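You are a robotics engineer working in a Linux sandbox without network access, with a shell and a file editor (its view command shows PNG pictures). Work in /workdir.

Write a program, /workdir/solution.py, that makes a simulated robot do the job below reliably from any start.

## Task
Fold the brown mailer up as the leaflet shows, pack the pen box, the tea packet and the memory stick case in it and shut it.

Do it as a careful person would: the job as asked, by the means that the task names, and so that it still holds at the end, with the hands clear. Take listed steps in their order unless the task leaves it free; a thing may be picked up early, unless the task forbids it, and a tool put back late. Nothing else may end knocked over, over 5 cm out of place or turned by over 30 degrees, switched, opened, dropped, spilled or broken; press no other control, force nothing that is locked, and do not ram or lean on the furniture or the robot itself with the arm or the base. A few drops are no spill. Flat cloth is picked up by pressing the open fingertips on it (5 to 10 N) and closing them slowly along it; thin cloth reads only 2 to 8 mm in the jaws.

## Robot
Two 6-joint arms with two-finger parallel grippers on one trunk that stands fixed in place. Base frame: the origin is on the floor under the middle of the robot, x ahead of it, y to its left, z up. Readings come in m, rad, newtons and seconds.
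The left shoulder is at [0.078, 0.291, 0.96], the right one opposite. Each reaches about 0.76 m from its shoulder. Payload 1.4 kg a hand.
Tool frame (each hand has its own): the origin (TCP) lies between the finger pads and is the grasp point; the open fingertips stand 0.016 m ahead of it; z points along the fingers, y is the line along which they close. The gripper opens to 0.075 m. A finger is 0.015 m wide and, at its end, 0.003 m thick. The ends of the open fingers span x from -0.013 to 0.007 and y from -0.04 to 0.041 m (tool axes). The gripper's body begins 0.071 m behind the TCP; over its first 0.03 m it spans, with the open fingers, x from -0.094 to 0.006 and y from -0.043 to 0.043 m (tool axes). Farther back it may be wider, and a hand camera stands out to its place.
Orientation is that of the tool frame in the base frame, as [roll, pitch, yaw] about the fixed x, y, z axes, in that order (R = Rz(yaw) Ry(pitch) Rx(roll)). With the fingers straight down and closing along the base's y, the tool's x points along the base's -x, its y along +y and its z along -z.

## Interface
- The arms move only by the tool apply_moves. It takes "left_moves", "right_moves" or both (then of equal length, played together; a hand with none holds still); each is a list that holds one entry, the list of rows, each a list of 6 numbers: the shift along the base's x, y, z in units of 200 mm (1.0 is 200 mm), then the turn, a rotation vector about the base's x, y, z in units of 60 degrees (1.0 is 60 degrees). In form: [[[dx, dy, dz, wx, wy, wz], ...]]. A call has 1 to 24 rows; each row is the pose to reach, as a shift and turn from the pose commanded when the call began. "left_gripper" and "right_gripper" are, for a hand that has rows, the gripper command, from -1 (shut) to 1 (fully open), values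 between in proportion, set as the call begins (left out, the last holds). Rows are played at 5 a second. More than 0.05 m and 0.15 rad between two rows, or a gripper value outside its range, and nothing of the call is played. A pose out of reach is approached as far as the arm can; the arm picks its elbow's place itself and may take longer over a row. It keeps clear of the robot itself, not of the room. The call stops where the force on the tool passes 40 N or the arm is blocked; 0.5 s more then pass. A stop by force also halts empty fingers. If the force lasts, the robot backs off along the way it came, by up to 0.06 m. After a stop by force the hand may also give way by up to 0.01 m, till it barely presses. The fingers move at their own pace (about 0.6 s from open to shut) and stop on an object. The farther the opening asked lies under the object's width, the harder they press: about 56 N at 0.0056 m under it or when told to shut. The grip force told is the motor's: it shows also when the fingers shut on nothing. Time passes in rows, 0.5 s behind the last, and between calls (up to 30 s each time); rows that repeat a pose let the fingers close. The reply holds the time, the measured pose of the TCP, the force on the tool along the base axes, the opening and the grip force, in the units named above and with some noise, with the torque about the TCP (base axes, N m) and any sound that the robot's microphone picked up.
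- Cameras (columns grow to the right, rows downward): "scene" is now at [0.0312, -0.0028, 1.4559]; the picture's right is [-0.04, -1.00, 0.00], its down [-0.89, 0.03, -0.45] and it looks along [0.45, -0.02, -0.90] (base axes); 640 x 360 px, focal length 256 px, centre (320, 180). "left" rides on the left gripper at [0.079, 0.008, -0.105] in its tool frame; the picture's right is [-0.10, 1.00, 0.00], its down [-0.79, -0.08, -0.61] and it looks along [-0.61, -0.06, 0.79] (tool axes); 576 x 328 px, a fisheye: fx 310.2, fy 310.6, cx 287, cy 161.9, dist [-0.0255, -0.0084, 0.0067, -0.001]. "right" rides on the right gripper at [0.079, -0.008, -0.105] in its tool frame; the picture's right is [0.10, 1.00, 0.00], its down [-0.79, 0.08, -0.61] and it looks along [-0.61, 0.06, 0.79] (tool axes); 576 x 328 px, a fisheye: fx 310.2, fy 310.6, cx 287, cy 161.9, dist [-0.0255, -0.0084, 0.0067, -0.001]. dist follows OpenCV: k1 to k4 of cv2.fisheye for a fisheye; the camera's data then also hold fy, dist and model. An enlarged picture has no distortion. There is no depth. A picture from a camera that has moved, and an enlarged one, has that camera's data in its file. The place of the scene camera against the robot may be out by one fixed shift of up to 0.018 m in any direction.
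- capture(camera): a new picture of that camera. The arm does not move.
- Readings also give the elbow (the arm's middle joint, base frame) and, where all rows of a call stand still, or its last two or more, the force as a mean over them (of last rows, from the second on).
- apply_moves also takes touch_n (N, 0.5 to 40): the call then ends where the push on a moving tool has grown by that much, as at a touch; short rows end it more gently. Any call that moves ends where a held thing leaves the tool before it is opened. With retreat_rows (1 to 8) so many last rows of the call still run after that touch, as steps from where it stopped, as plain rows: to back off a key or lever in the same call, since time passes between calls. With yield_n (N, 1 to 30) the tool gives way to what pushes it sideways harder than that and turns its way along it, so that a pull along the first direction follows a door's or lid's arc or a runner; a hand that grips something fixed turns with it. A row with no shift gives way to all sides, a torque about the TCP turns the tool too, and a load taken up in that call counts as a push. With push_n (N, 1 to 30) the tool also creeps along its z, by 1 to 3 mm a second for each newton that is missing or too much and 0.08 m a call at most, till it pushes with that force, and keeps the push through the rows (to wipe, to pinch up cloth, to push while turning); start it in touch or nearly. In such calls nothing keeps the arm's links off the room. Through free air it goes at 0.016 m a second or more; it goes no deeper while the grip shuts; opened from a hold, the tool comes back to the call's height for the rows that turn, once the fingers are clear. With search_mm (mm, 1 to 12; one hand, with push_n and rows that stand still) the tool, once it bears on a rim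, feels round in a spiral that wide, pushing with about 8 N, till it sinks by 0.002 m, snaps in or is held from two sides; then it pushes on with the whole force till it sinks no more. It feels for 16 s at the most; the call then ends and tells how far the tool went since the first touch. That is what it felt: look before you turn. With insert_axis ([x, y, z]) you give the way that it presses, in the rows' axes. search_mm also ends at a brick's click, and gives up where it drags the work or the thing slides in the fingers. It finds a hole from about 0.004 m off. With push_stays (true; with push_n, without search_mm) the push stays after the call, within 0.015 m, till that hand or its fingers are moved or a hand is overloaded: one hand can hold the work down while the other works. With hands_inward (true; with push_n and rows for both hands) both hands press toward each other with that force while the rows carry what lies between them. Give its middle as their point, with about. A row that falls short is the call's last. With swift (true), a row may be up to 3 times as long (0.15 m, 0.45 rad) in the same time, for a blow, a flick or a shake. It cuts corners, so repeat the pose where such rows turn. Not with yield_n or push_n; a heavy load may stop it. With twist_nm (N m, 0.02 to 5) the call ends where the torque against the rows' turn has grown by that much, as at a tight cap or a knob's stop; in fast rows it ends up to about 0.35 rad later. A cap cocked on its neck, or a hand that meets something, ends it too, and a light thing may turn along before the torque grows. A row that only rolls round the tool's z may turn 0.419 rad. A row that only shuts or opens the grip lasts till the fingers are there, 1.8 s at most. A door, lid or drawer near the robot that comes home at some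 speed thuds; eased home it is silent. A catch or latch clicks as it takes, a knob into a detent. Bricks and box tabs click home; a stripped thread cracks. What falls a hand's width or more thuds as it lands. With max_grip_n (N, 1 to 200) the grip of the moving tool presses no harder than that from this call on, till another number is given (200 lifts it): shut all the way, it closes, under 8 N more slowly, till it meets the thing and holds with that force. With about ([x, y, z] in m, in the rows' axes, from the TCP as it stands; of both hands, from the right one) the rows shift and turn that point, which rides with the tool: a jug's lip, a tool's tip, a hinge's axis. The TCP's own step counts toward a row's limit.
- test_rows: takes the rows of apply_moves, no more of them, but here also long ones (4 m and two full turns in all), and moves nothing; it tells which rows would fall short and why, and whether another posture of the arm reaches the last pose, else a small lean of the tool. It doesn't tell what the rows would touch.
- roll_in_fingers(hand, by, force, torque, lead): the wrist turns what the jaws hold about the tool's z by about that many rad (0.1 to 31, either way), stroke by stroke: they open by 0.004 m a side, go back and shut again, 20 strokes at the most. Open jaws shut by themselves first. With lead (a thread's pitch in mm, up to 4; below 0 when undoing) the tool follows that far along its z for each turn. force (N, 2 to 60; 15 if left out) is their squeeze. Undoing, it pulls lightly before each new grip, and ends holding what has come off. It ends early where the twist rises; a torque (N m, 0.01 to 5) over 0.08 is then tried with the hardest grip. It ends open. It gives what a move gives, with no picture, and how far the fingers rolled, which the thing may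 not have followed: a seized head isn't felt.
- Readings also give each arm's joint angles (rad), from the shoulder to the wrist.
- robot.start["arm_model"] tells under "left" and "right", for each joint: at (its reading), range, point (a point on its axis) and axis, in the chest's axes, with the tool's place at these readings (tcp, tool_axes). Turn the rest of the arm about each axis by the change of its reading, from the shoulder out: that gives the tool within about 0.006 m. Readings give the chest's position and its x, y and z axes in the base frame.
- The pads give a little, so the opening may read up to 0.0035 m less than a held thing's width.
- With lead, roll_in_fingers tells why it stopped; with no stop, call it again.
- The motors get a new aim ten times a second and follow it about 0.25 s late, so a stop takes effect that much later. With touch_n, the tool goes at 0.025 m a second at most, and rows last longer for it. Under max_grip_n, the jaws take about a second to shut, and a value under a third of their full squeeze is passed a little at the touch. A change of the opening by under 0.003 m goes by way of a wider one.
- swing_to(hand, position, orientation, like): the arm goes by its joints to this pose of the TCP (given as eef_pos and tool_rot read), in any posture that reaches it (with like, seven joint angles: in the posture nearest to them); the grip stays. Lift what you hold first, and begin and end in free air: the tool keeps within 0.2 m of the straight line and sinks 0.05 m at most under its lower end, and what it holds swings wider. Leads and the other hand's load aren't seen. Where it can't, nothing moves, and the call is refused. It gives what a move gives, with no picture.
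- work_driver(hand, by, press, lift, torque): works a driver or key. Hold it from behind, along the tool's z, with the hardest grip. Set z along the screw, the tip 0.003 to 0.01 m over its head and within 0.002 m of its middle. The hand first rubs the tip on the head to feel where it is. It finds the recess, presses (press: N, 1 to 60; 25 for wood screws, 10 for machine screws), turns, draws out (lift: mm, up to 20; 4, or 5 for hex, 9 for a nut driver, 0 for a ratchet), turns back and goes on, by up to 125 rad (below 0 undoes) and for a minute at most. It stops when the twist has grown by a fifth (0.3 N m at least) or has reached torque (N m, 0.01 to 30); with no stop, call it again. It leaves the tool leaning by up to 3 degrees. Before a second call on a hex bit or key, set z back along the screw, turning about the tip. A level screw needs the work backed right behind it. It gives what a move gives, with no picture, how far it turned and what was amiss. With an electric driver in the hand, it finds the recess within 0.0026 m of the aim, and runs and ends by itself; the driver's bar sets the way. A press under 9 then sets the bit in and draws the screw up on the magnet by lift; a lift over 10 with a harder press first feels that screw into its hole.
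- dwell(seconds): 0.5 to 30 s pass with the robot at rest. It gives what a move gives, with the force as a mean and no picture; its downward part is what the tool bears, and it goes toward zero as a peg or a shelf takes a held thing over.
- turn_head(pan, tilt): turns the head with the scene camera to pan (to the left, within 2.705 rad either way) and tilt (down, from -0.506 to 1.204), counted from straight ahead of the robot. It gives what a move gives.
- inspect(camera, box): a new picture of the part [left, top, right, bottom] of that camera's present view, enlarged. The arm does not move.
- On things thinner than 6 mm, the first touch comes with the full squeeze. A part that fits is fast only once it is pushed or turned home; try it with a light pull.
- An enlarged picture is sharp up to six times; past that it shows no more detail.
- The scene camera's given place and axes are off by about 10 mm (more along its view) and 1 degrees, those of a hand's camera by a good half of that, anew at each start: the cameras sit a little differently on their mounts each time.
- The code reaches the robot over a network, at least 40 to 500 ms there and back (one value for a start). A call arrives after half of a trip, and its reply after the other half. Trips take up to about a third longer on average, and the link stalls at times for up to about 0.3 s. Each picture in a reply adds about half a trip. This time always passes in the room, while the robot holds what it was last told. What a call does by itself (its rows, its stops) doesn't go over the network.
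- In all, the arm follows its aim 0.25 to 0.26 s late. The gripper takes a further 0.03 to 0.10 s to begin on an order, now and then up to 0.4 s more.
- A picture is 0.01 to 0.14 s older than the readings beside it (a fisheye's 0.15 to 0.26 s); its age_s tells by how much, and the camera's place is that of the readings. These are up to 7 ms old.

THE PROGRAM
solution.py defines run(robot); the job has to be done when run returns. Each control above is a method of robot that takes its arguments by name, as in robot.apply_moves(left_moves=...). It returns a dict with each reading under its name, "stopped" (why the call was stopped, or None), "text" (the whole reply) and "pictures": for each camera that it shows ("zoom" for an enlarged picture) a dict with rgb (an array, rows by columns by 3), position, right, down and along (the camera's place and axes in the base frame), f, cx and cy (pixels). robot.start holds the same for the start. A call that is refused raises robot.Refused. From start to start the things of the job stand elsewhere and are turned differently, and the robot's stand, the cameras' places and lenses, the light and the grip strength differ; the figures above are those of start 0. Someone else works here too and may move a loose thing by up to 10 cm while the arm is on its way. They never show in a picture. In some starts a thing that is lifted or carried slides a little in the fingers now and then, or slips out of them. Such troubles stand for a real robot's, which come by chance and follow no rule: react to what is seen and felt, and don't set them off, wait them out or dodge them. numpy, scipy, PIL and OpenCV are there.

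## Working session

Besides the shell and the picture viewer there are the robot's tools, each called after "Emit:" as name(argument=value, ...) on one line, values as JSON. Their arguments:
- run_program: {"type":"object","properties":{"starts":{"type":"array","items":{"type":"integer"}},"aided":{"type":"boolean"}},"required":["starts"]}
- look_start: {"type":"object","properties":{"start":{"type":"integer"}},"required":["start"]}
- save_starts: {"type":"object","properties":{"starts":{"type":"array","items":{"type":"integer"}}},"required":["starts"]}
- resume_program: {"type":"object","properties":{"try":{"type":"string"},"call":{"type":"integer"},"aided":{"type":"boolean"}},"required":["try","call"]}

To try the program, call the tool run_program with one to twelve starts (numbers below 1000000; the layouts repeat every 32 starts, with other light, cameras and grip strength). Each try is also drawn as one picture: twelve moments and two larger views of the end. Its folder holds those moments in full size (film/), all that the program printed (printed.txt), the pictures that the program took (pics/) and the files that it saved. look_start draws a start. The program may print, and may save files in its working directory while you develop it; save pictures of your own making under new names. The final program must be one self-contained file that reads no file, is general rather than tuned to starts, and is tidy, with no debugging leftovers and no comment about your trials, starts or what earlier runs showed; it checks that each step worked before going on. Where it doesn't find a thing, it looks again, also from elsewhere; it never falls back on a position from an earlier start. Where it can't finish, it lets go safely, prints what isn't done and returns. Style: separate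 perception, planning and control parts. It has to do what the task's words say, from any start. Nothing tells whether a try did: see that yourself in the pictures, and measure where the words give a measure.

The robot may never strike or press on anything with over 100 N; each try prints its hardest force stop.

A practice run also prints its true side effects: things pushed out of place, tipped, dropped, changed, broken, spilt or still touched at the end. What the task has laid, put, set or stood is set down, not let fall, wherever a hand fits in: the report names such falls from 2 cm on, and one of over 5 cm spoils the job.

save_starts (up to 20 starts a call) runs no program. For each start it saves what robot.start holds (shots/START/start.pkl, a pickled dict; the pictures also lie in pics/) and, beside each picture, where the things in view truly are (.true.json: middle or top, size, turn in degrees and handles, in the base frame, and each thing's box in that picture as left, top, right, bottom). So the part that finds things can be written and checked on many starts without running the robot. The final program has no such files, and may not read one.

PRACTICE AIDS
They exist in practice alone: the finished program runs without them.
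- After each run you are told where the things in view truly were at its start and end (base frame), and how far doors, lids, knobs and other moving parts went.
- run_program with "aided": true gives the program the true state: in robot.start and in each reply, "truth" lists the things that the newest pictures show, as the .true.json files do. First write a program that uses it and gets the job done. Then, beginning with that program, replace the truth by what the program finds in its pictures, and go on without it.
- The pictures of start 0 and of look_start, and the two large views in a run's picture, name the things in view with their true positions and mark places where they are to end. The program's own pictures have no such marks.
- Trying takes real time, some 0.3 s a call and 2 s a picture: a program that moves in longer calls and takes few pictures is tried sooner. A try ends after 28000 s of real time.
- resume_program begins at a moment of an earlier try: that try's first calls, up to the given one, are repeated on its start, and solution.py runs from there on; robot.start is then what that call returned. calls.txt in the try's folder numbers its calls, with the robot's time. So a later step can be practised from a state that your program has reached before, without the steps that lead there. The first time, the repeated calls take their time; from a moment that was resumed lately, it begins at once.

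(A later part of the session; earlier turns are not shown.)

Emit:
run_program(starts=[11,19,20,25,29,30], aided=true)

```text
start 11: the program ran to its end; ended at 552 s after 260 calls; force stops 0; side effects: none; picture: runs/085_start11/film.png
truly, at the start (base frame, m): brown mailer middle [0.36, 0.206, 0.741], turned -107.0 degrees; pen box middle [0.327, -0.261, 0.748], turned -61.0 degrees; brown mailer inside top [0.364, 0.205, 0.743], turned -107.0 degrees; tea packet middle [0.444, -0.232, 0.748], turned 101.0 degrees; memory stick case middle [0.566, -0.162, 0.748], turned -119.0 degrees; brown mailer right front ear middle [0.241, 0.121, 0.741], turned to -0.0 degrees (shut 90.0, open 0.0); brown mailer right outer wall middle [0.321, 0.08, 0.741], turned to -0.0 degrees (shut 90.0, open 0.0); brown mailer right wall top middle [0.31, 0.043, 0.741], turned to 0.0 degrees (shut 90.0, open 0.0); brown mailer right inner wall middle [0.298, 0.007, 0.741], turned to 0.0 degrees (shut 90.0, open 0.0); brown mailer front wall middle [0.275, 0.232, 0.741], turned to -0.0 degrees (shut 90.0, open 0.0); brown mailer right back ear middle [0.41, 0.069, 0.741], turned to 0.0 degrees (shut 90.0, open 0.0); brown mailer back wall middle [0.445, 0.179, 0.741], turned to -0.0 degrees (shut 90.0, open 0.0); brown mailer left front ear middle [0.31, 0.343, 0.741], turned to -0.0 degrees (shut 90.0, open 0.0); brown mailer right lid wing middle [0.496, 0.048, 0.741], turned to 0.0 degrees (shut 90.0, open 0.0); brown mailer left outer wall middle [0.399, 0.331, 0.741], turned to -0.0 degrees (shut 90.0, open 0.0); brown mailer lid middle [0.529, 0.154, 0.741], turned to -0.0 degrees (shut 90.0, open 0.0)
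truly, at the end (base frame, m): brown mailer middle [0.394, 0.026, 0.741], turned -87.0 degrees; pen box middle [0.327, -0.261, 0.748], turned -61.0 degrees; brown mailer inside top [0.398, 0.026, 0.743], turned -87.0 degrees; tea packet middle [0.463, -0.307, 0.748], turned 111.0 degrees; memory stick case middle [0.566, -0.163, 0.748], turned -118.0 degrees; brown mailer left inner wall middle [0.383, 0.229, 0.762], turned to -0.9 degrees (shut 90.0, open 0.0); brown mailer left wall top middle [0.385, 0.195, 0.743], turned to 30.3 degrees (shut 90.0, open 0.0); brown mailer left outer wall middle [0.387, 0.157, 0.742], turned to 0.0 degrees (shut 90.0, open 0.0); brown mailer left lid wing middle [0.458, 0.14, 0.863], turned to 0.2 degrees (shut 90.0, open 0.0); brown mailer left front ear middle [0.359, 0.12, 0.775], turned to 80.9 degrees (shut 90.0, open 0.0); brown mailer left back ear middle [0.424, 0.123, 0.778], turned to 83.0 degrees (shut 90.0, open 0.0); red t-shirt middle [0.48, 0.678, 0.77]; brown mailer right wall top middle [0.4, -0.067, 0.813], turned to 84.0 degrees (shut 90.0, open 0.0); brown mailer right front ear middle [0.37, -0.068, 0.775], turned to 89.5 degrees (shut 90.0, open 0.0); brown mailer right lid wing middle [0.47, -0.081, 0.863], turned to 1.0 degrees (shut 90.0, open 0.0); brown mailer right outer wall middle [0.4, -0.07, 0.777], turned to 89.6 degrees (shut 90.0, open 0.0)
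truly, parts that move: brown mailer right front ear turns from 90 (shut) to 0 (open) degrees: -0 at the start, -75.4 to 172 on the way, 89.5 at the end; brown mailer right outer wall turns from 90 (shut) to 0 (open) degrees: -0 at the start, -0 to 90.4 on the way, 89.6 at the end; brown mailer right wall top turns from 90 (shut) to 0 (open) degrees: 0 at the start, -0.2 to 99.2 on the way, 84 at the end; brown mailer right inner wall turns from 90 (shut) to 0 (open) degrees: 0 at the start, 0 to 111 on the way, 95.4 at the end; brown mailer front wall turns from 90 (shut) to 0 (open) degrees: -0 at the start, -0 to 160.7 on the way, 91.1 at the end; brown mailer right back ear turns from 90 (shut) to 0 (open) degrees: 0 at the start, 0 to 172 on the way, 89.9 at the end; brown mailer back wall turns from 90 (shut) to 0 (open) degrees: -0 at the start, -0.2 to 88.8 on the way, 82.6 at the end; brown mailer left front ear turns from 90 (shut) to 0 (open) degrees: -0 at the start, -75.4 to 172 on the way, 80.9 at the end
Stopped: folding the left outer wall: it did not hold. Not done: fold left side, pack, bend tuck, bend wings, shut

start 19: the program ran to its end; ended at 500 s after 223 calls; force stops 0; side effects: none; picture: runs/085_start19/film.png
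truly, at the start (base frame, m): brown mailer middle [0.366, 0.151, 0.741], turned -89.0 degrees; pen box middle [0.415, -0.329, 0.748], turned 0.0 degrees; brown mailer inside top [0.37, 0.151, 0.743], turned -89.0 degrees; tea packet middle [0.43, -0.2, 0.748], turned -90.0 degrees; memory stick case middle [0.564, -0.228, 0.748], turned -103.0 degrees; brown mailer right front ear middle [0.279, 0.033, 0.741], turned to -0.0 degrees (shut 90.0, open 0.0); brown mailer front wall middle [0.277, 0.15, 0.741], turned to -0.0 degrees (shut 90.0, open 0.0); brown mailer right outer wall middle [0.367, 0.019, 0.741], turned to -0.0 degrees (shut 90.0, open 0.0); brown mailer right wall top middle [0.367, -0.02, 0.741], turned to 0.0 degrees (shut 90.0, open 0.0); brown mailer right inner wall middle [0.368, -0.058, 0.741], turned to 0.0 degrees (shut 90.0, open 0.0); brown mailer right back ear middle [0.455, 0.035, 0.741], turned to 0.0 degrees (shut 90.0, open 0.0); brown mailer left front ear middle [0.277, 0.266, 0.741], turned to -0.0 degrees (shut 90.0, open 0.0); brown mailer back wall middle [0.456, 0.151, 0.741], turned to -0.0 degrees (shut 90.0, open 0.0); brown mailer left outer wall middle [0.365, 0.282, 0.741], turned to -0.0 degrees (shut 90.0, open 0.0); brown mailer right lid wing middle [0.544, 0.041, 0.741], turned to 0.0 degrees (shut 90.0, open 0.0); brown mailer left wall top middle [0.364, 0.321, 0.741], turned to 0.0 degrees (shut 90.0, open 0.0)
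truly, at the end (base frame, m): brown mailer middle [0.363, 0.062, 0.741], turned -61.0 degrees; pen box middle [0.415, -0.329, 0.748], turned 0.0 degrees; brown mailer inside top [0.366, 0.064, 0.743], turned -61.0 degrees; tea packet middle [0.291, -0.241, 0.748], turned -89.0 degrees; memory stick case middle [0.564, -0.228, 0.748], turned -103.0 degrees; brown mailer left back ear middle [0.373, 0.181, 0.781], turned to 74.6 degrees (shut 90.0, open 0.0); brown mailer left front ear middle [0.285, 0.122, 0.78], turned to 95.8 degrees (shut 90.0, open 0.0); brown mailer left outer wall middle [0.298, 0.177, 0.742], turned to 0.0 degrees (shut 90.0, open 0.0); brown mailer front wall middle [0.309, 0.032, 0.776], turned to 77.8 degrees (shut 90.0, open 0.0); brown mailer right front ear middle [0.374, -0.035, 0.78], turned to 96.0 degrees (shut 90.0, open 0.0); brown mailer left wall top middle [0.279, 0.21, 0.742], turned to 0.0 degrees (shut 90.0, open 0.0); brown mailer left inner wall middle [0.26, 0.244, 0.742], turned to -0.1 degrees (shut 90.0, open 0.0); brown mailer right outer wall middle [0.423, -0.045, 0.764], turned to 39.6 degrees (shut 90.0, open 0.0); brown mailer right wall top middle [0.438, -0.071, 0.789], turned to 6.2 degrees (shut 90.0, open 0.0); brown mailer left lid wing middle [0.441, 0.234, 0.815], turned to 0.2 degrees (shut 90.0, open 0.0); brown mailer right back ear middle [0.465, 0.016, 0.781], turned to 94.3 degrees (shut 90.0, open 0.0)
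truly, parts that move: brown mailer right front ear turns from 90 (shut) to 0 (open) degrees: -0 at the start, -11.6 to 172 on the way, 96 at the end; brown mailer front wall turns from 90 (shut) to 0 (open) degrees: -0 at the start, -0 to 140.8 on the way, 77.8 at the end; brown mailer right outer wall turns from 90 (shut) to 0 (open) degrees: -0 at the start, -0 to 90.7 on the way, 39.6 at the end; brown mailer right wall top turns from 90 (shut) to 0 (open) degrees: 0 at the start, -0.2 to 20.2 on the way, 6.2 at the end; brown mailer right inner wall turns from 90 (shut) to 0 (open) degrees: 0 at the start, 0 to 13.3 on the way, 1 at the end; brown mailer right back ear turns from 90 (shut) to 0 (open) degrees: 0 at the start, 0 to 172 on the way, 94.3 at the end; brown mailer left front ear turns from 90 (shut) to 0 (open) degrees: -0 at the start, -11.6 to 172 on the way, 95.8 at the end; brown mailer back wall turns from 90 (shut) to 0 (open) degrees: -0 at the start, -8.9 to 78.7 on the way, 37.1 at the end
Stopped: left hand out of reach, approached as far as the arm can: row 1 (row 1: the arm would meet the robot's body; short by 0.009 m and 0.017 rad). Not done: fold right side, fold left side, pack, bend tuck, bend wings, shut

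start 20: the program ran to its end; ended at 758 s after 345 calls; force stops 0; side effects: none; picture: runs/085_start20/film.png
truly, at the start (base frame, m): brown mailer middle [0.417, 0.151, 0.741], turned -110.0 degrees; pen box middle [0.378, -0.206, 0.748], turned -99.0 degrees; brown mailer inside top [0.421, 0.149, 0.743], turned -110.0 degrees; tea packet middle [0.486, -0.251, 0.748], turned -162.0 degrees; memory stick case middle [0.63, -0.298, 0.748], turned 58.0 degrees; brown mailer right front ear middle [0.295, 0.07, 0.741], turned to -0.0 degrees (shut 90.0, open 0.0); brown mailer right outer wall middle [0.373, 0.027, 0.741], turned to -0.0 degrees (shut 90.0, open 0.0); brown mailer right wall top middle [0.36, -0.01, 0.741], turned to 0.0 degrees (shut 90.0, open 0.0); brown mailer right inner wall middle [0.347, -0.046, 0.741], turned to 0.0 degrees (shut 90.0, open 0.0); brown mailer front wall middle [0.333, 0.18, 0.741], turned to 0.0 degrees (shut 90.0, open 0.0); brown mailer right back ear middle [0.461, 0.011, 0.741], turned to 0.0 degrees (shut 90.0, open 0.0); brown mailer back wall middle [0.501, 0.121, 0.741], turned to -0.0 degrees (shut 90.0, open 0.0); brown mailer left front ear middle [0.373, 0.29, 0.741], turned to -0.0 degrees (shut 90.0, open 0.0); brown mailer right lid wing middle [0.547, -0.013, 0.741], turned to 0.0 degrees (shut 90.0, open 0.0); brown mailer left outer wall middle [0.461, 0.274, 0.741], turned to -0.0 degrees (shut 90.0, open 0.0); brown mailer lid middle [0.584, 0.091, 0.741], turned to -0.0 degrees (shut 90.0, open 0.0)
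truly, at the end (base frame, m): brown mailer middle [0.446, 0.033, 0.741], turned -90.0 degrees; pen box middle [0.434, 0.035, 0.751], turned -92.0 degrees; brown mailer inside top [0.45, 0.033, 0.743], turned -90.0 degrees; tea packet middle [0.436, 0.045, 0.767], turned -96.0 degrees; memory stick case middle [0.481, 0.039, 0.764], turned 89.0 degrees; brown mailer left front ear middle [0.417, 0.126, 0.775], turned to 89.5 degrees (shut 90.0, open 0.0); brown mailer left wall top middle [0.446, 0.126, 0.813], turned to 83.1 degrees (shut 90.0, open 0.0); red t-shirt middle [0.53, 0.628, 0.77]; brown mailer left outer wall middle [0.446, 0.129, 0.777], turned to 89.6 degrees (shut 90.0, open 0.0); brown mailer left inner wall middle [0.446, 0.122, 0.778], turned to 96.3 degrees (shut 90.0, open 0.0); brown mailer left lid wing middle [0.458, 0.118, 0.784], turned to 89.2 degrees (shut 90.0, open 0.0); brown mailer left back ear middle [0.481, 0.125, 0.778], turned to 89.8 degrees (shut 90.0, open 0.0); brown mailer right wall top middle [0.445, -0.06, 0.813], turned to 84.5 degrees (shut 90.0, open 0.0); brown mailer right front ear middle [0.415, -0.059, 0.775], turned to 89.5 degrees (shut 90.0, open 0.0); brown mailer right outer wall middle [0.445, -0.063, 0.777], turned to 89.6 degrees (shut 90.0, open 0.0); brown mailer right inner wall middle [0.445, -0.056, 0.778], turned to 94.9 degrees (shut 90.0, open 0.0)
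truly, parts that move: brown mailer right front ear turns from 90 (shut) to 0 (open) degrees: -0 at the start, -44.5 to 172 on the way, 89.5 at the end; brown mailer right outer wall turns from 90 (shut) to 0 (open) degrees: -0 at the start, -0 to 90.5 on the way, 89.6 at the end; brown mailer right wall top turns from 90 (shut) to 0 (open) degrees: 0 at the start, -0.2 to 98.8 on the way, 84.5 at the end; brown mailer right inner wall turns from 90 (shut) to 0 (open) degrees: 0 at the start, 0 to 111.4 on the way, 94.9 at the end; brown mailer front wall turns from 90 (shut) to 0 (open) degrees: 0 at the start, -0.1 to 151.4 on the way, 90.4 at the end; brown mailer right back ear turns from 90 (shut) to 0 (open) degrees: 0 at the start, 0 to 159.9 on the way, 89.8 at the end; brown mailer back wall turns from 90 (shut) to 0 (open) degrees: -0 at the start, -0.1 to 88.3 on the way, 82.8 at the end; brown mailer left front ear turns from 90 (shut) to 0 (open) degrees: -0 at the start, -44.5 to 172 on the way, 89.5 at the end

start 25: the program ran to its end; ended at 801 s after 387 calls; force stops 0; side effects: none; picture: runs/085_start25/film.png
truly, at the start (base frame, m): brown mailer middle [0.382, 0.212, 0.741], turned -92.0 degrees; pen box middle [0.345, -0.189, 0.748], turned -90.0 degrees; brown mailer inside top [0.386, 0.212, 0.743], turned -92.0 degrees; tea packet middle [0.43, -0.15, 0.748], turned -90.0 degrees; memory stick case middle [0.529, -0.293, 0.748], turned 149.0 degrees; brown mailer right outer wall middle [0.378, 0.081, 0.741], turned to -0.0 degrees (shut 90.0, open 0.0); brown mailer front wall middle [0.293, 0.215, 0.741], turned to 0.0 degrees (shut 90.0, open 0.0); brown mailer right front ear middle [0.291, 0.099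, 0.741], turned to -0.0 degrees (shut 90.0, open 0.0); brown mailer back wall middle [0.472, 0.209, 0.741], turned to -0.0 degrees (shut 90.0, open 0.0); brown mailer right wall top middle [0.377, 0.042, 0.741], turned to 0.0 degrees (shut 90.0, open 0.0); brown mailer right back ear middle [0.467, 0.093, 0.741], turned to 0.0 degrees (shut 90.0, open 0.0); brown mailer right inner wall middle [0.376, 0.004, 0.741], turned to 0.0 degrees (shut 90.0, open 0.0); brown mailer left front ear middle [0.298, 0.332, 0.741], turned to -0.0 degrees (shut 90.0, open 0.0); brown mailer left outer wall middle [0.387, 0.344, 0.741], turned to -0.0 degrees (shut 90.0, open 0.0); brown mailer left back ear middle [0.474, 0.326, 0.741], turned to 0.0 degrees (shut 90.0, open 0.0); brown mailer lid middle [0.56, 0.206, 0.741], turned to -0.0 degrees (shut 90.0, open 0.0)
truly, at the end (base frame, m): brown mailer middle [0.449, 0.036, 0.741], turned -87.0 degrees; pen box middle [0.436, 0.039, 0.751], turned -93.0 degrees; brown mailer inside top [0.453, 0.037, 0.743], turned -87.0 degrees; tea packet middle [0.437, 0.029, 0.767], turned -95.0 degrees; memory stick case middle [0.485, 0.047, 0.764], turned -87.0 degrees; brown mailer left wall top middle [0.445, 0.129, 0.813], turned to 86.2 degrees (shut 90.0, open 0.0); brown mailer left front ear middle [0.415, 0.127, 0.775], turned to 89.5 degrees (shut 90.0, open 0.0); brown mailer left outer wall middle [0.445, 0.132, 0.777], turned to 89.6 degrees (shut 90.0, open 0.0); red t-shirt middle [0.48, 0.678, 0.77]; brown mailer left inner wall middle [0.445, 0.125, 0.778], turned to 93.2 degrees (shut 90.0, open 0.0); brown mailer left lid wing middle [0.456, 0.122, 0.783], turned to 89.2 degrees (shut 90.0, open 0.0); brown mailer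 left back ear middle [0.479, 0.131, 0.778], turned to 89.4 degrees (shut 90.0, open 0.0); brown mailer right front ear middle [0.424, -0.058, 0.775], turned to 89.5 degrees (shut 90.0, open 0.0); brown mailer right wall top middle [0.454, -0.056, 0.813], turned to 89.3 degrees (shut 90.0, open 0.0); brown mailer right outer wall middle [0.454, -0.059, 0.777], turned to 89.6 degrees (shut 90.0, open 0.0); brown mailer front wall middle [0.396, 0.034, 0.777], turned to 90.6 degrees (shut 90.0, open 0.0)
truly, parts that move: brown mailer right outer wall turns from 90 (shut) to 0 (open) degrees: -0 at the start, -0.1 to 90.5 on the way, 89.6 at the end; brown mailer front wall turns from 90 (shut) to 0 (open) degrees: 0 at the start, 0 to 153 on the way, 90.6 at the end; brown mailer right front ear turns from 90 (shut) to 0 (open) degrees: -0 at the start, -50.6 to 172 on the way, 89.5 at the end; brown mailer back wall turns from 90 (shut) to 0 (open) degrees: -0 at the start, -0.2 to 88.5 on the way, 83.5 at the end; brown mailer right wall top turns from 90 (shut) to 0 (open) degrees: 0 at the start, -0.2 to 97.6 on the way, 89.3 at the end; brown mailer right back ear turns from 90 (shut) to 0 (open) degrees: 0 at the start, 0 to 162.2 on the way, 89.5 at the end; brown mailer right inner wall turns from 90 (shut) to 0 (open) degrees: 0 at the start, 0 to 110.1 on the way, 90.1 at the end; brown mailer left front ear turns from 90 (shut) to 0 (open) degrees: -0 at the start, -50.6 to 172 on the way, 89.5 at the end

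start 29: the program ran to its end; ended at 617 s after 298 calls; force stops 2, the hardest at 50 N; side effects: none; picture: runs/085_start29/film.png
truly, at the start (base frame, m): brown mailer middle [0.448, 0.111, 0.741], turned -100.0 degrees; pen box middle [0.336, -0.317, 0.748], turned -100.0 degrees; brown mailer inside top [0.452, 0.11, 0.743], turned -100.0 degrees; tea packet middle [0.444, -0.365, 0.748], turned -54.0 degrees; memory stick case middle [0.576, -0.372, 0.748], turned 43.0 degrees; brown mailer right front ear middle [0.341, 0.011, 0.741], turned to -0.0 degrees (shut 90.0, open 0.0); brown mailer front wall middle [0.36, 0.126, 0.741], turned to 0.0 degrees (shut 90.0, open 0.0); brown mailer right outer wall middle [0.425, -0.018, 0.741], turned to -0.0 degrees (shut 90.0, open 0.0); brown mailer right wall top middle [0.419, -0.057, 0.741], turned to 0.0 degrees (shut 90.0, open 0.0); brown mailer right inner wall middle [0.412, -0.094, 0.741], turned to 0.0 degrees (shut 90.0, open 0.0); brown mailer left front ear middle [0.381, 0.241, 0.741], turned to -0.0 degrees (shut 90.0, open 0.0); brown mailer right back ear middle [0.515, -0.019, 0.741], turned to 0.0 degrees (shut 90.0, open 0.0); brown mailer back wall middle [0.536, 0.096, 0.741], turned to -0.0 degrees (shut 90.0, open 0.0); brown mailer left outer wall middle [0.47, 0.241, 0.741], turned to -0.0 degrees (shut 90.0, open 0.0); brown mailer left wall top middle [0.477, 0.279, 0.741], turned to 0.0 degrees (shut 90.0, open 0.0); brown mailer left back ear middle [0.554, 0.211, 0.741], turned to 0.0 degrees (shut 90.0, open 0.0)
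truly, at the end (base frame, m): brown mailer middle [0.416, 0.056, 0.775], turned -92.0 degrees; pen box middle [0.336, -0.317, 0.748], turned -100.0 degrees; brown mailer inside top [0.42, 0.056, 0.774], turned -92.0 degrees; tea packet middle [0.444, -0.365, 0.748], turned -54.0 degrees; memory stick case middle [0.576, -0.372, 0.748], turned 43.0 degrees; brown mailer left inner wall middle [0.422, 0.265, 0.776], turned to -0.2 degrees (shut 90.0, open 0.0); brown mailer left wall top middle [0.421, 0.227, 0.776], turned to 0.0 degrees (shut 90.0, open 0.0); brown mailer left outer wall middle [0.42, 0.188, 0.776], turned to -0.1 degrees (shut 90.0, open 0.0); brown mailer left front ear middle [0.411, 0.15, 0.833], turned to 88.0 degrees (shut 90.0, open 0.0); red t-shirt middle [0.53, 0.578, 0.77]; brown mailer right wall top middle [0.425, -0.11, 0.793], turned to 41.5 degrees (shut 90.0, open 0.0); brown mailer front wall middle [0.386, 0.057, 0.842], turned to 71.3 degrees (shut 90.0, open 0.0); brown mailer left back ear middle [0.495, 0.146, 0.766], turned to 92.3 degrees (shut 90.0, open 0.0); brown mailer right inner wall middle [0.445, -0.092, 0.817], turned to 67.3 degrees (shut 90.0, open 0.0); brown mailer right outer wall middle [0.418, -0.074, 0.783], turned to 16.1 degrees (shut 90.0, open 0.0); brown mailer right front ear middle [0.405, -0.034, 0.833], turned to 93.6 degrees (shut 90.0, open 0.0)
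truly, parts that move: brown mailer right front ear turns from 90 (shut) to 0 (open) degrees: -0 at the start, -73.9 to 172 on the way, 93.6 at the end; brown mailer front wall turns from 90 (shut) to 0 (open) degrees: 0 at the start, -0.1 to 160.3 on the way, 71.3 at the end; brown mailer right outer wall turns from 90 (shut) to 0 (open) degrees: -0 at the start, -0 to 90.5 on the way, 16.1 at the end; brown mailer right wall top turns from 90 (shut) to 0 (open) degrees: 0 at the start, -0.2 to 76.1 on the way, 41.5 at the end; brown mailer right inner wall turns from 90 (shut) to 0 (open) degrees: 0 at the start, 0 to 113.9 on the way, 67.3 at the end; brown mailer left front ear turns from 90 (shut) to 0 (open) degrees: -0 at the start, -73.9 to 172 on the way, 88 at the end; brown mailer right back ear turns from 90 (shut) to 0 (open) degrees: 0 at the start, 0 to 165.5 on the way, 91.1 at the end; brown mailer back wall turns from 90 (shut) to 0 (open) degrees: -0 at the start, -0.1 to 84.5 on the way, 37.1 at the end
Stopped: the mailer does not look as it should. Not done: fold right side, fold left side, pack, bend tuck, bend wings, shut

start 30: the program ran to its end; ended at 788 s after 352 calls; force stops 0; side effects: none; picture: runs/085_start30/film.png
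truly, at the start (base frame, m): brown mailer middle [0.469, 0.092, 0.741], turned -84.0 degrees; pen box middle [0.346, -0.172, 0.748], turned 79.0 degrees; brown mailer inside top [0.473, 0.092, 0.743], turned -84.0 degrees; tea packet middle [0.452, -0.287, 0.748], turned -84.0 degrees; memory stick case middle [0.668, -0.32, 0.748], turned 172.0 degrees; brown mailer front wall middle [0.38, 0.083, 0.741], turned to 0.0 degrees (shut 90.0, open 0.0); brown mailer left front ear middle [0.37, 0.199, 0.741], turned to -0.0 degrees (shut 90.0, open 0.0); brown mailer right inner wall middle [0.489, -0.116, 0.741], turned to 0.0 degrees (shut 90.0, open 0.0); brown mailer right front ear middle [0.392, -0.033, 0.741], turned to -0.0 degrees (shut 90.0, open 0.0); brown mailer right wall top middle [0.485, -0.078, 0.741], turned to 0.0 degrees (shut 90.0, open 0.0); brown mailer right outer wall middle [0.481, -0.039, 0.741], turned to -0.0 degrees (shut 90.0, open 0.0); brown mailer left outer wall middle [0.456, 0.223, 0.741], turned to -0.0 degrees (shut 90.0, open 0.0); brown mailer left wall top middle [0.452, 0.261, 0.741], turned to 0.0 degrees (shut 90.0, open 0.0); brown mailer left inner wall middle [0.448, 0.299, 0.741], turned to 0.0 degrees (shut 90.0, open 0.0); brown mailer back wall middle [0.558, 0.1, 0.741], turned to -0.0 degrees (shut 90.0, open 0.0); brown mailer left back ear middle [0.545, 0.216, 0.741], turned to 0.0 degrees (shut 90.0, open 0.0)
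truly, at the end (base frame, m): brown mailer middle [0.437, 0.032, 0.741], turned -91.0 degrees; pen box middle [0.422, 0.035, 0.751], turned 85.0 degrees; brown mailer inside top [0.441, 0.032, 0.743], turned -91.0 degrees; tea packet middle [0.431, 0.034, 0.767], turned -99.0 degrees; memory stick case middle [0.47, 0.043, 0.751], turned -91.0 degrees; red t-shirt middle [0.53, 0.578, 0.77]; brown mailer left wall top middle [0.439, 0.124, 0.813], turned to 83.3 degrees (shut 90.0, open 0.0); brown mailer left front ear middle [0.409, 0.125, 0.775], turned to 89.5 degrees (shut 90.0, open 0.0); brown mailer left outer wall middle [0.439, 0.128, 0.777], turned to 89.6 degrees (shut 90.0, open 0.0); brown mailer left inner wall middle [0.438, 0.121, 0.778], turned to 96.1 degrees (shut 90.0, open 0.0); brown mailer left lid wing middle [0.45, 0.116, 0.783], turned to 89.2 degrees (shut 90.0, open 0.0); brown mailer left back ear middle [0.473, 0.124, 0.778], turned to 89.4 degrees (shut 90.0, open 0.0); brown mailer right wall top middle [0.435, -0.061, 0.813], turned to 86.1 degrees (shut 90.0, open 0.0); brown mailer right front ear middle [0.405, -0.06, 0.775], turned to 89.5 degrees (shut 90.0, open 0.0); brown mailer right outer wall middle [0.435, -0.064, 0.777], turned to 89.6 degrees (shut 90.0, open 0.0); brown mailer right inner wall middle [0.435, -0.057, 0.778], turned to 93.3 degrees (shut 90.0, open 0.0)
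truly, parts that move: brown mailer front wall turns from 90 (shut) to 0 (open) degrees: 0 at the start, -0.1 to 148.7 on the way, 90.7 at the end; brown mailer left front ear turns from 90 (shut) to 0 (open) degrees: -0 at the start, -33.7 to 172 on the way, 89.5 at the end; brown mailer right inner wall turns from 90 (shut) to 0 (open) degrees: 0 at the start, 0 to 111.3 on the way, 93.3 at the end; brown mailer right front ear turns from 90 (shut) to 0 (open) degrees: -0 at the start, -33.7 to 172 on the way, 89.5 at the end; brown mailer right wall top turns from 90 (shut) to 0 (open) degrees: 0 at the start, -0.2 to 95.3 on the way, 86.1 at the end; brown mailer right outer wall turns from 90 (shut) to 0 (open) degrees: -0 at the start, -0 to 90.7 on the way, 89.6 at the end; brown mailer left outer wall turns from 90 (shut) to 0 (open) degrees: -0 at the start, -0.2 to 90.5 on the way, 89.6 at the end; brown mailer left wall top turns from 90 (shut) to 0 (open) degrees: 0 at the start, 0 to 88.5 on the way, 83.3 at the end
```

```bash
cd /workdir; for s in 20 25 30; do tail -1 runs/085_start$s/log.txt | cut -c1-250; done; echo; sed -n '/== fold_left_side/,$p' runs/085_start11/moves.txt | cut -c1-170 | head -26; sed -n '/== crease_right_side/,/== fold_right_side/p' runs/085_start11/moves.txt | cut -c1-170 | head -14
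```

```text
END Rfe=90 Row=90 Rwt=84 Riw=95 FW=90 Rbe=90 BW=83 Lfe=90 Rw=89 Low=90 lid=99 Liw=96 Lwt=83 Lbe=90 Lw=89 tuck=80 p[ -2 -12  11] t[-12 -10  27] m[-6 35 24]
END Row=90 FW=91 Rfe=90 BW=84 Rwt=89 Rbe=90 Riw=90 Lfe=90 Low=90 Lbe=89 lid=99 Liw=93 Lwt=86 Lw=89 Rw=89 tuck=80 p[ -4 -13  11] t[  6 -12  27] m[-9 37 24]
END FW=91 Lfe=90 Riw=93 Rfe=90 Rwt=86 Row=90 Low=90 Lwt=83 Liw=96 BW=83 Lbe=89 Rbe=90 Rw=89 lid=99 Lw=89 tuck=80 p[ -3 -15  11] t[-2 -6 27] m[-12  33  11]

== fold_left_side 217
218 pinch_front_wall:3 r[ 68 -52 125] F[ 0.  -0.5  0.3] w44.8 R4  @409,51,-85
219 pinch_front_wall:4 r[ 44 -54  50] F[-1.   0.5 -1.9] w44.8 R3  @409,51,-85
220 pinch_front_wall:4 r[ 43 -52  51] F[-0.6  0.2 -1.5] w2.1 R3 FW=91 @409,52,-84
221 pinch_front_wall:8 r[ 44 -53  48] F[  1.5  -0.1 -11. ] w2.0 R13  @398,42,-88
222 look q0.92 e-4,1,-0.2  @398,42,-88
223 crease_strip:5 r[ 47 -61  84] F[ 0.8 -0.1  2.2] w2.0 R2 l[263   3  17] F[ 0.4 -0.9  0.9] w0.1 R3  @389,37,-88 T2
224 crease_strip:7 l[232   3   4] F[-3.5  1.  -1.4] w0.1 R7 Low=2 @388,31,-88 T4
225 crease_strip:8 r[ 54 -61  47] F[ -1.1   0.6 -13.7] w2.1 R16 Low=4 Lwt=5 Liw=4 @393,32,-87
227 crease_strip:15 l[ 63  -5 120] F[-0.6  0.3 -0.4] w0.1 R1 Low=0 @394,33,-87
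228 crease_strip:16 l[234   0 168] F[ 0.8 -0.4  1.1] w0.1 R3  @394,33,-87
229 rest:6 l[ 390 -116  175] F[ 0.5 -0.8 -0.9] w0.1 R1  @394,33,-87
230 look q0.92 Low 8/? e-5,0,-0.6  @394,33,-87
231 pinch_front_wall:3 r[ 68 -54 119] F[ 1.2 -0.7  3.1] w44.8 R1  @387,20,-85
232 pinch_front_wall:4 r[ 42 -54  49] F[-0.6  0.5 -1.5] w44.8 R1  @387,20,-85
233 pinch_front_wall:4 r[ 40 -53  51] F[-0.2  0.2 -1.3] w1.8 R2  @393,22,-85 T1
234 pinch_front_wall:8 r[ 44 -57  47] F[  0.4   0.3 -12. ] w2.2 R15  @394,25,-87
235 look q0.91 e-4,1,-0.8  @394,25,-87
236 crease_strip:5 r[ 30 -59  84] F[0.5 0.  1.8] w1.9 R2 l[264   3  18] F[-0.4 -0.3 -0.1] w0.1 R2 Lwt=24 Liw=-1 @387,22,-87 T2
237 crease_strip:7 l[224   2   6] F[-0.7  0.2 -0.6] w0.1 R1  @387,22,-87 T2
238 crease_strip:8 r[ 29 -57  46] F[  0.3   0.4 -12. ] w2.2 R15 Low=2 Lwt=28 Liw=2 @392,26,-87
240 crease_strip:15 l[ 64  -7 120] F[-1.   0.7 -0.8] w0.1 R2  @392,26,-87
241 crease_strip:16 l[234  -1 166] F[ 1.2 -0.7  1.9] w0.1 R2 Liw=-1 @392,26,-87
242 rest:6 l[ 408 -113  174] F[ 0.2 -0.2  0.2] w0.1 R2  @392,26,-87
243 look q0.93 Low 8/? e-5,1,-0.2  @392,26,-87
244 pinch_front_wall:3 r[ 69 -55 122] F[ 0.4 -0.2  1.4] w45.4 R3  @387,15,-85
== crease_right_side 135
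136 pinch_front_wall:3 l[ 72 -55 123] F[-0.5 -0.1  0.3] w45.2 R2  @387,42,-85
137 pinch_front_wall:4 l[ 45 -53  50] F[-1.5  0.5 -3. ] w45.2 R2  @387,42,-85
138 pinch_front_wall:4 l[ 42 -48  52] F[-1.  -0.1 -2.3] w2.3 R3 FW=93 @391,41,-84 T1
139 pinch_front_wall:8 l[ 48 -53  46] F[  0.7   0.2 -10.7] w2.6 R10  @395,40,-89
140 look q0.95 e-4,1,0.0  @395,40,-89
141 crease_strip:5 r[262   2  19] F[-0.2 -0.3 -0.2] w0.0 R1 l[ 48 -53  83] F[ 1.5 -0.8  3.4] w2.2 R4 FW=88 @390,43,-89 T7
142 crease_strip:7 r[229   3   6] F[-2.9  0.5 -1.4] w0.0 R3  @390,50,-88 T6
143 crease_strip:8 l[ 56 -55  45] F[ -1.6   0.8 -13.5] w2.5 R14 Row=4 Rwt=4 Riw=4 FW=93 @391,49,-89 T1
145 crease_strip:15 r[ 66  -4 123] F[-3.   1.1 -2.6] w0.0 R3 Row=90 Rwt=16 Riw=13 @391,49,-89
146 crease_strip:16 r[235  -3 166] F[ 0.4 -0.   1.1] w0.0 R1 Row=45 Rwt=3 Riw=1 @391,49,-89
147 rest:6 r[ 467 -139  171] F[ 0.3 -0.3  2.1] w0.0 R1  @391,49,-89
148 let_go:3 l[ 54 -51  49] F[-1.   0.2 -2.5] w2.2 R4  @392,48,-89 T1
149 let_go:4 l[ 54 -51  49] F[-0.9  0.2 -2.5] w30.1 R2 FW=90 @392,48,-89
```

```bash
cd /workdir; sed -n '/== fold_right_side/,$p' runs/085_start19/moves.txt | grep -v withdraw | cut -c1-150 | head -62
```

```text
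== fold_right_side 180
181 pin:3 r[31 -3 23] F[-0.   0.1 -0.8] w0.0 R2  @398,51,-84
182 pin:4 r[35 -6  6] F[-1.7  1.6 -5.2] w0.0 R6  @398,51,-84
183 pin:5 r[ 38 -11   2] F[  0.2  -0.1 -18.2] w0.0 R21  @398,51,-84
184 lift_back_wall:5 l[91 94 22] F[ 0.1 -0.  -0.6] w30.4 R1  @398,51,-84
185 lift_back_wall:5 l[95 93 21] F[-0.5 -0.  -0.5] w1.9 R1 Lbe=88 @398,51,-84
186 turn_back_wall:2 l[109  47  25] F[-1.2 -1.1  4.7] w1.9 R3 FW=82 Row=43 BW=47 Lbe=83 @384,56,-76 T4
187 turn_back_wall:2 l[109  64  22] F[-2.2  2.   0.4] w1.9 R5 BW=17 Lbe=88 @387,55,-78
188 let_go:3 l[110  64  22] F[-0.3  0.1 -0.2] w1.9 R2  @387,55,-78
189 let_go:4 l[109  64  22] F[-0.2  0.2 -0.3] w30.0 R1  @387,55,-78
190 let_go:5 l[107  53  53] F[ 0.4 -0.5  1.3] w30.0 R1  @387,55,-78
191 rest:6 l[383 -91 173] F[0.1 0.1 0.8] w30.0 R2  @387,55,-78
192 look q0.99 BW 18/17 e-8,8,0.7  @387,55,-78
193 lift_back_wall:5 l[93 91 34] F[-0.3 -0.2 -0.8] w30.0 R1  @387,55,-78
194 lift_back_wall:5 l[95 90 34] F[-0.5 -0.1 -0.6] w2.2 R2  @387,55,-77
195 turn_back_wall:2 l[108  29  27] F[-0.8 -1.5  6.1] w2.5 R5 Row=41 BW=73 Lbe=80 @372,59,-68 T3
196 turn_back_wall:2 l[107  64  34] F[-1.9  1.4  0.9] w2.5 R5 BW=30 Lbe=88 @378,58,-71
197 let_go:3 l[108  64  34] F[-0.3  0.  -0.3] w2.5 R2  @379,58,-71
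198 let_go:4 l[108  64  34] F[-0.2  0.1 -0.3] w30.1 R1  @379,58,-71
199 let_go:5 l[109  57  65] F[-0.1 -0.3  1.3] w30.1 R2  @379,58,-71
200 rest:6 l[381 -35 172] F[ 0.6 -0.3  1.7] w30.1 R4  @379,58,-71
201 look q0.94 BW 31/30 e-9,10,-0.3  @379,58,-71
202 lift_back_wall:5 l[94 86 45] F[-0.6 -0.3 -1.8] w30.1 R1  @379,58,-71
203 lift_back_wall:5 l[93 87 45] F[-0.3 -0.4 -1.7] w2.4 R2 Lbe=86 @379,60,-71
204 turn_back_wall:2 l[109  25  34] F[-1.5  1.7  2.2] w2.1 R6 Row=40 BW=78 Lbe=79 @366,63,-62 T1
  !! 205 hold_back_wall_up:12 left hand out of reach: row 8 (row 8: the arm would meet the robot's body; short by 0.008 m and 0.035 rad)
  !! 206 hold_back_wall_up:12 left hand out of reach: row 1 (row 1: the arm would meet the robot's body; short by 0.009 m and 0.035 rad)
  !! 207 hold_back_wall_up:12 left hand out of reach: row 1 (row 1: the arm would meet the robot's body; short by 0.009 m and 0.035 rad)
  !! 208 hold_back_wall_up:12 left hand out of reach: row 1 (row 1: the arm would meet the robot's body; short by 0.009 m and 0.035 rad)
  !! 209 hold_back_wall_up:12 left hand out of reach: row 1 (row 1: the arm would meet the robot's body; short by 0.01 m and 0.035 rad)
  HITCH 209 left hand out of reach, approached as far as the arm can: row 1 (row 1: the arm would meet the robot's body; s
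209 hold_back_wall_up:12 l[116  22  32] F[-0.  0.  0.] w1.5 R6 Lbe=77 @363,63,-60
  HITCH 216 left hand out of reach, approached as far as the arm can: row 1 (row 1: the arm would meet the robot's body; s
Stopped: left hand out of reach, approached as far as the arm can: row 1 (row 1: the arm would meet the robot's body; short by 0.009 m and 0.017 rad).
  HITCH 223 left hand out of reach, approached as far as the arm can: row 1 (row 1: the arm would meet the robot's body; s
END Rfe=96 FW=78 Row=40 Rwt=6 Riw=1 Rbe=94 Lfe=96 BW=37 Low=0 Rw=0 Lwt=0 Liw=-0 Lbe=75 Lw=0 lid=-1 p[ 367 -144    8] t[ 230 -210    8] m[351  35   8]
```

```bash
cd /workdir; sed -n '/== fold_right_side/,$p' runs/085_start29/moves.txt | grep -v withdraw | cut -c1-150 | sed -n '18,84p'
```

```text
180 let_go:5 l[91 77 73] F[ 0.3 -0.4  2.2] w30.2 R5  @399,51,-93
181 lift_back_wall:5 l[95 80 42] F[-0.4  0.3 -0.1] w30.2 R5  @399,51,-93
182 lift_back_wall:5 l[93 80 44] F[-0.1  0.2 -0.6] w1.9 R2 Lbe=89 @400,52,-92
183 turn_back_wall:2 l[90 37 49] F[ 0.2  1.6 -1.3] w2.0 R1 BW=79 Lbe=90 @400,52,-92
184 hold_back_wall_up:12 l[92 32 43] F[  2.9  -2.  -11.4] w2.1 R13  @400,52,-92
185 unpin:3 r[37 -9 36] F[ 0.6 -0.6  2. ] w0.0 R2  @400,52,-92
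186 rest:6 r[ 474 -131  173] F[ 1.  -0.5  1. ] w0.0 R3  @400,52,-93
187 look q0.93 BW 79/80 e-5,-2,1.5  @400,52,-93
188 turn_back_wall:2 l[92 26 41] F[  1.2   4.8 -18.9] w2.1 R23 BW=83 Lbe=92 @401,53,-93
189 look q0.98 BW 83/83 e-4,-2,0.6  @401,53,-93
190 turn_back_wall:2 l[91 23 39] F[  0.9   6.2 -20.1] w2.1 R29 FW=91 Lfe=96 BW=82 Lbe=93 @401,53,-93
191 look q0.98 BW 82/82 e-4,-2,0.6  @401,53,-93
192 look q0.97 BW 82/82 e-4,-2,0.6  @401,53,-93
193 roll:12 r[272   6  60] F[-0.1 -0.5  0. ] w74.6 R2  @401,53,-93
194 roll:14 r[113   1 115] F[-2.2  0.4 -2. ] w74.5 R5 Row=90 Rwt=14 Riw=12 Rw=1 @401,53,-94
195 roll:21 r[81  1 76] F[-0.7  0.  -2.3] w74.9 R3 Rwt=61 Riw=14 @401,53,-94
196 roll:21 r[81  0 52] F[ 0.   0.2 -2.7] w62.0 R3 Rwt=69 Riw=45 @401,53,-94
197 roll:21 r[84  2 36] F[ 1.2 -0.  -2.1] w45.7 R3 Row=89 Rwt=76 Riw=65 @401,53,-94
198 roll:21 r[90  2 28] F[ 1.5  0.  -1.4] w27.8 R2 Rfe=92 Riw=85 Rbe=89 @401,53,-94
199 roll:28 r[89 19 21] F[-0.   2.7 -2.7] w27.8 R3 Rwt=74 Riw=88 @402,53,-94
200 roll:29 r[94 18 21] F[-1.1  0.4  0.3] w8.4 R2 Rfe=90 Row=90 Rwt=68 Riw=112 @402,53,-94
201 turn_back_wall:2 l[92 25 38] F[  0.2  10.4 -23.6] w2.0 R30 Lfe=94 BW=84 @403,52,-94
202 roll:34 r[95 19 21] F[-1.2  0.1  0.6] w9.1 R3  @404,52,-94
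203 roll:35 r[96 24 21] F[-0.5  1.6 -0.6] w9.1 R2  @406,52,-93
204 roll:36 r[97 26 19] F[-1.9  4.4 -7.9] w9.1 R7  @406,52,-93
205 roll:38 r[98 25 15] F[ -1.2   4.6 -14.8] w9.1 R14  @406,52,-93
206 roll:38 r[94 26 14] F[ -0.6   4.1 -13.8] w17.7 R15 Rwt=74 Riw=98 @406,52,-93
207 roll:38 r[94 26 14] F[ -0.6   4.1 -13.8] w17.7 R15  @406,52,-93
208 roll:38 r[94 25 13] F[ -0.4   5.3 -20.9] w17.7 R23  @406,52,-93
209 roll:38 r[94 25 13] F[ -0.3   5.3 -20.9] w17.7 R24  @406,52,-93
210 roll:38 r[94 25 13] F[ -0.3   5.3 -20.9] w17.7 R24  @406,52,-93
211 roll:38 r[98 21  7] F[  0.2   5.8 -26.5] w17.7 R29  @406,52,-93
212 roll:41 r[94 26 13] F[ -0.7   5.2 -18.2] w17.7 R21  @406,52,-93
213 roll:42 r[93 27 16] F[-0.2  0.7 -1.4] w17.4 R1 Riw=99 @407,52,-93
214 roll:43 r[90 28 24] F[ 0.7 -0.5  1.5] w25.8 R1 Row=89 Rwt=64 @407,52,-93
215 roll:44 r[94  4 95] F[ 0.4 -1.2  2.2] w25.8 R2 Row=51 Rwt=42 Riw=66 @407,52,-93
216 rest:6 r[ 485 -118  176] F[ 0.1  0.2 -1.6] w25.8 R5  @407,52,-93
217 look q0.68 BW 84/84 e-5,-2,0.7  @407,52,-93
218 look q0.70 BW 84/84 e-4,-2,0.7  @407,52,-93
  HITCH 218 the mailer does not look as it should
219 roll:12 r[271   3  61] F[-0.4  0.6 -1.7] w74.6 R1  @407,52,-93
220 roll:14 r[107  -3 116] F[-0.9  0.9 -1.7] w74.6 R2  @407,52,-93
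221 roll:21 r[86 -4 80] F[-4.3  3.6 -8.2] w74.6 R12 Row=50 Rwt=56 Riw=61 @407,52,-93
222 roll:21 r[97 -4 69] F[ -6.7   7.  -16.8] w61.7 R19 Row=43 Rwt=65 Riw=53 Rbe=80 @407,52,-93
223 roll:21 r[106  -4  26] F[-1.8 -0.1 -1.4] w46.0 R2 Rfe=88 Row=11 Rwt=66 Riw=101 Rbe=88 @408,52,-93
224 roll:21 r[102  -2  23] F[-0.   0.2 -1.1] w27.8 R2 Rfe=92 Row=16 Riw=107 Rbe=91 @408,52,-93
225 roll:28 r[92 23 22] F[-0.4  1.8 -2.3] w27.8 R1 Row=19 Riw=108 Rbe=92 @408,52,-93
226 roll:29 r[95 24 24] F[-1.   0.4  0. ] w2.2 R2 Row=15 Rwt=55 Riw=96 @408,52,-93
  !! 227 turn_back_wall:2 stopped in row 2 (left hand): the force on the tool passed its limit at 50 N (the readings are from after the stop); the com
  !! 228 turn_back_wall:2 stopped in row 11 (left hand): the force on the tool passed its limit at 46 N (the readings are from after the stop); the co
  HITCH 228 stopped in row 11 (left hand): the force on the tool passed its limit at 46 N (the readings are from after the
228 turn_back_wall:2 l[89 35 57] F[-0.  0.  0.] w2.1 R4 Row=16 Rwt=51 Riw=84 Rbe=92 BW=82 @412,50,-93 T4
232 rest:6 r[ 480 -119  170] F[1.  0.1 2.8] w13.8 R2 FW=92 @412,50,-93 T4
234 look q0.70 BW 83/82 e-4,-2,1.2  @412,50,-93 T4
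235 look q0.76 BW 83/82 e-4,-1,1.2  @412,49,-93 T4
236 roll:12 r[271  -1  61] F[-0.9  2.  -3.6] w74.9 R3  @412,49,-93 T4
237 roll:14 r[106  -3 115] F[-0.4  0.4 -0.8] w74.9 R3  @412,49,-93 T4
238 roll:21 r[85 -4 72] F[-1.2  0.6 -2.2] w74.9 R2 Row=24 Rwt=51 Riw=84 @412,49,-93 T4
239 roll:21 r[85 -4 46] F[ 0.  -0.1 -1.2] w61.7 R2 Rfe=96 Row=19 Rwt=59 Riw=97 Rbe=93 @412,49,-93 T4
240 roll:21 r[92 -3 32] F[ 0.2  0.7 -2.3] w45.7 R2 Row=14 Rwt=62 Riw=105 Rbe=91 @412,49,-93 T4
241 roll:21 r[97 -2 24] F[ 0.8  0.3 -1.1] w27.7 R1 Row=18 Rwt=65 Riw=109 @412,49,-93 T4
242 roll:28 r[91 22 22] F[-0.3  2.1 -2.6] w27.7 R2 Row=20 Rwt=67 @413,49,-93 T4
243 roll:29 r[94 24 23] F[-0.7 -0.3  1. ] w1.9 R1 Rfe=91 Row=16 Rwt=64 Riw=107 @414,51,-92 T4
244 turn_back_wall:2 l[92 25 64] F[-0.6  0.3 -1.6] w2.1 R12 Low=2 @420,51,-91 T9
245 roll:34 r[93 29 29] F[-1.1 -0.3 -0.7] w2.7 R4  @420,51,-91 T9
246 roll:35 r[94 30 29] F[-0.9  1.7 -2.7] w2.9 R4  @420,51,-91 T9
247 roll:36 r[94 31 26] F[-2.   4.8 -9.5] w3.1 R10 Riw=108 Rbe=92 @421,51,-91 T9
```

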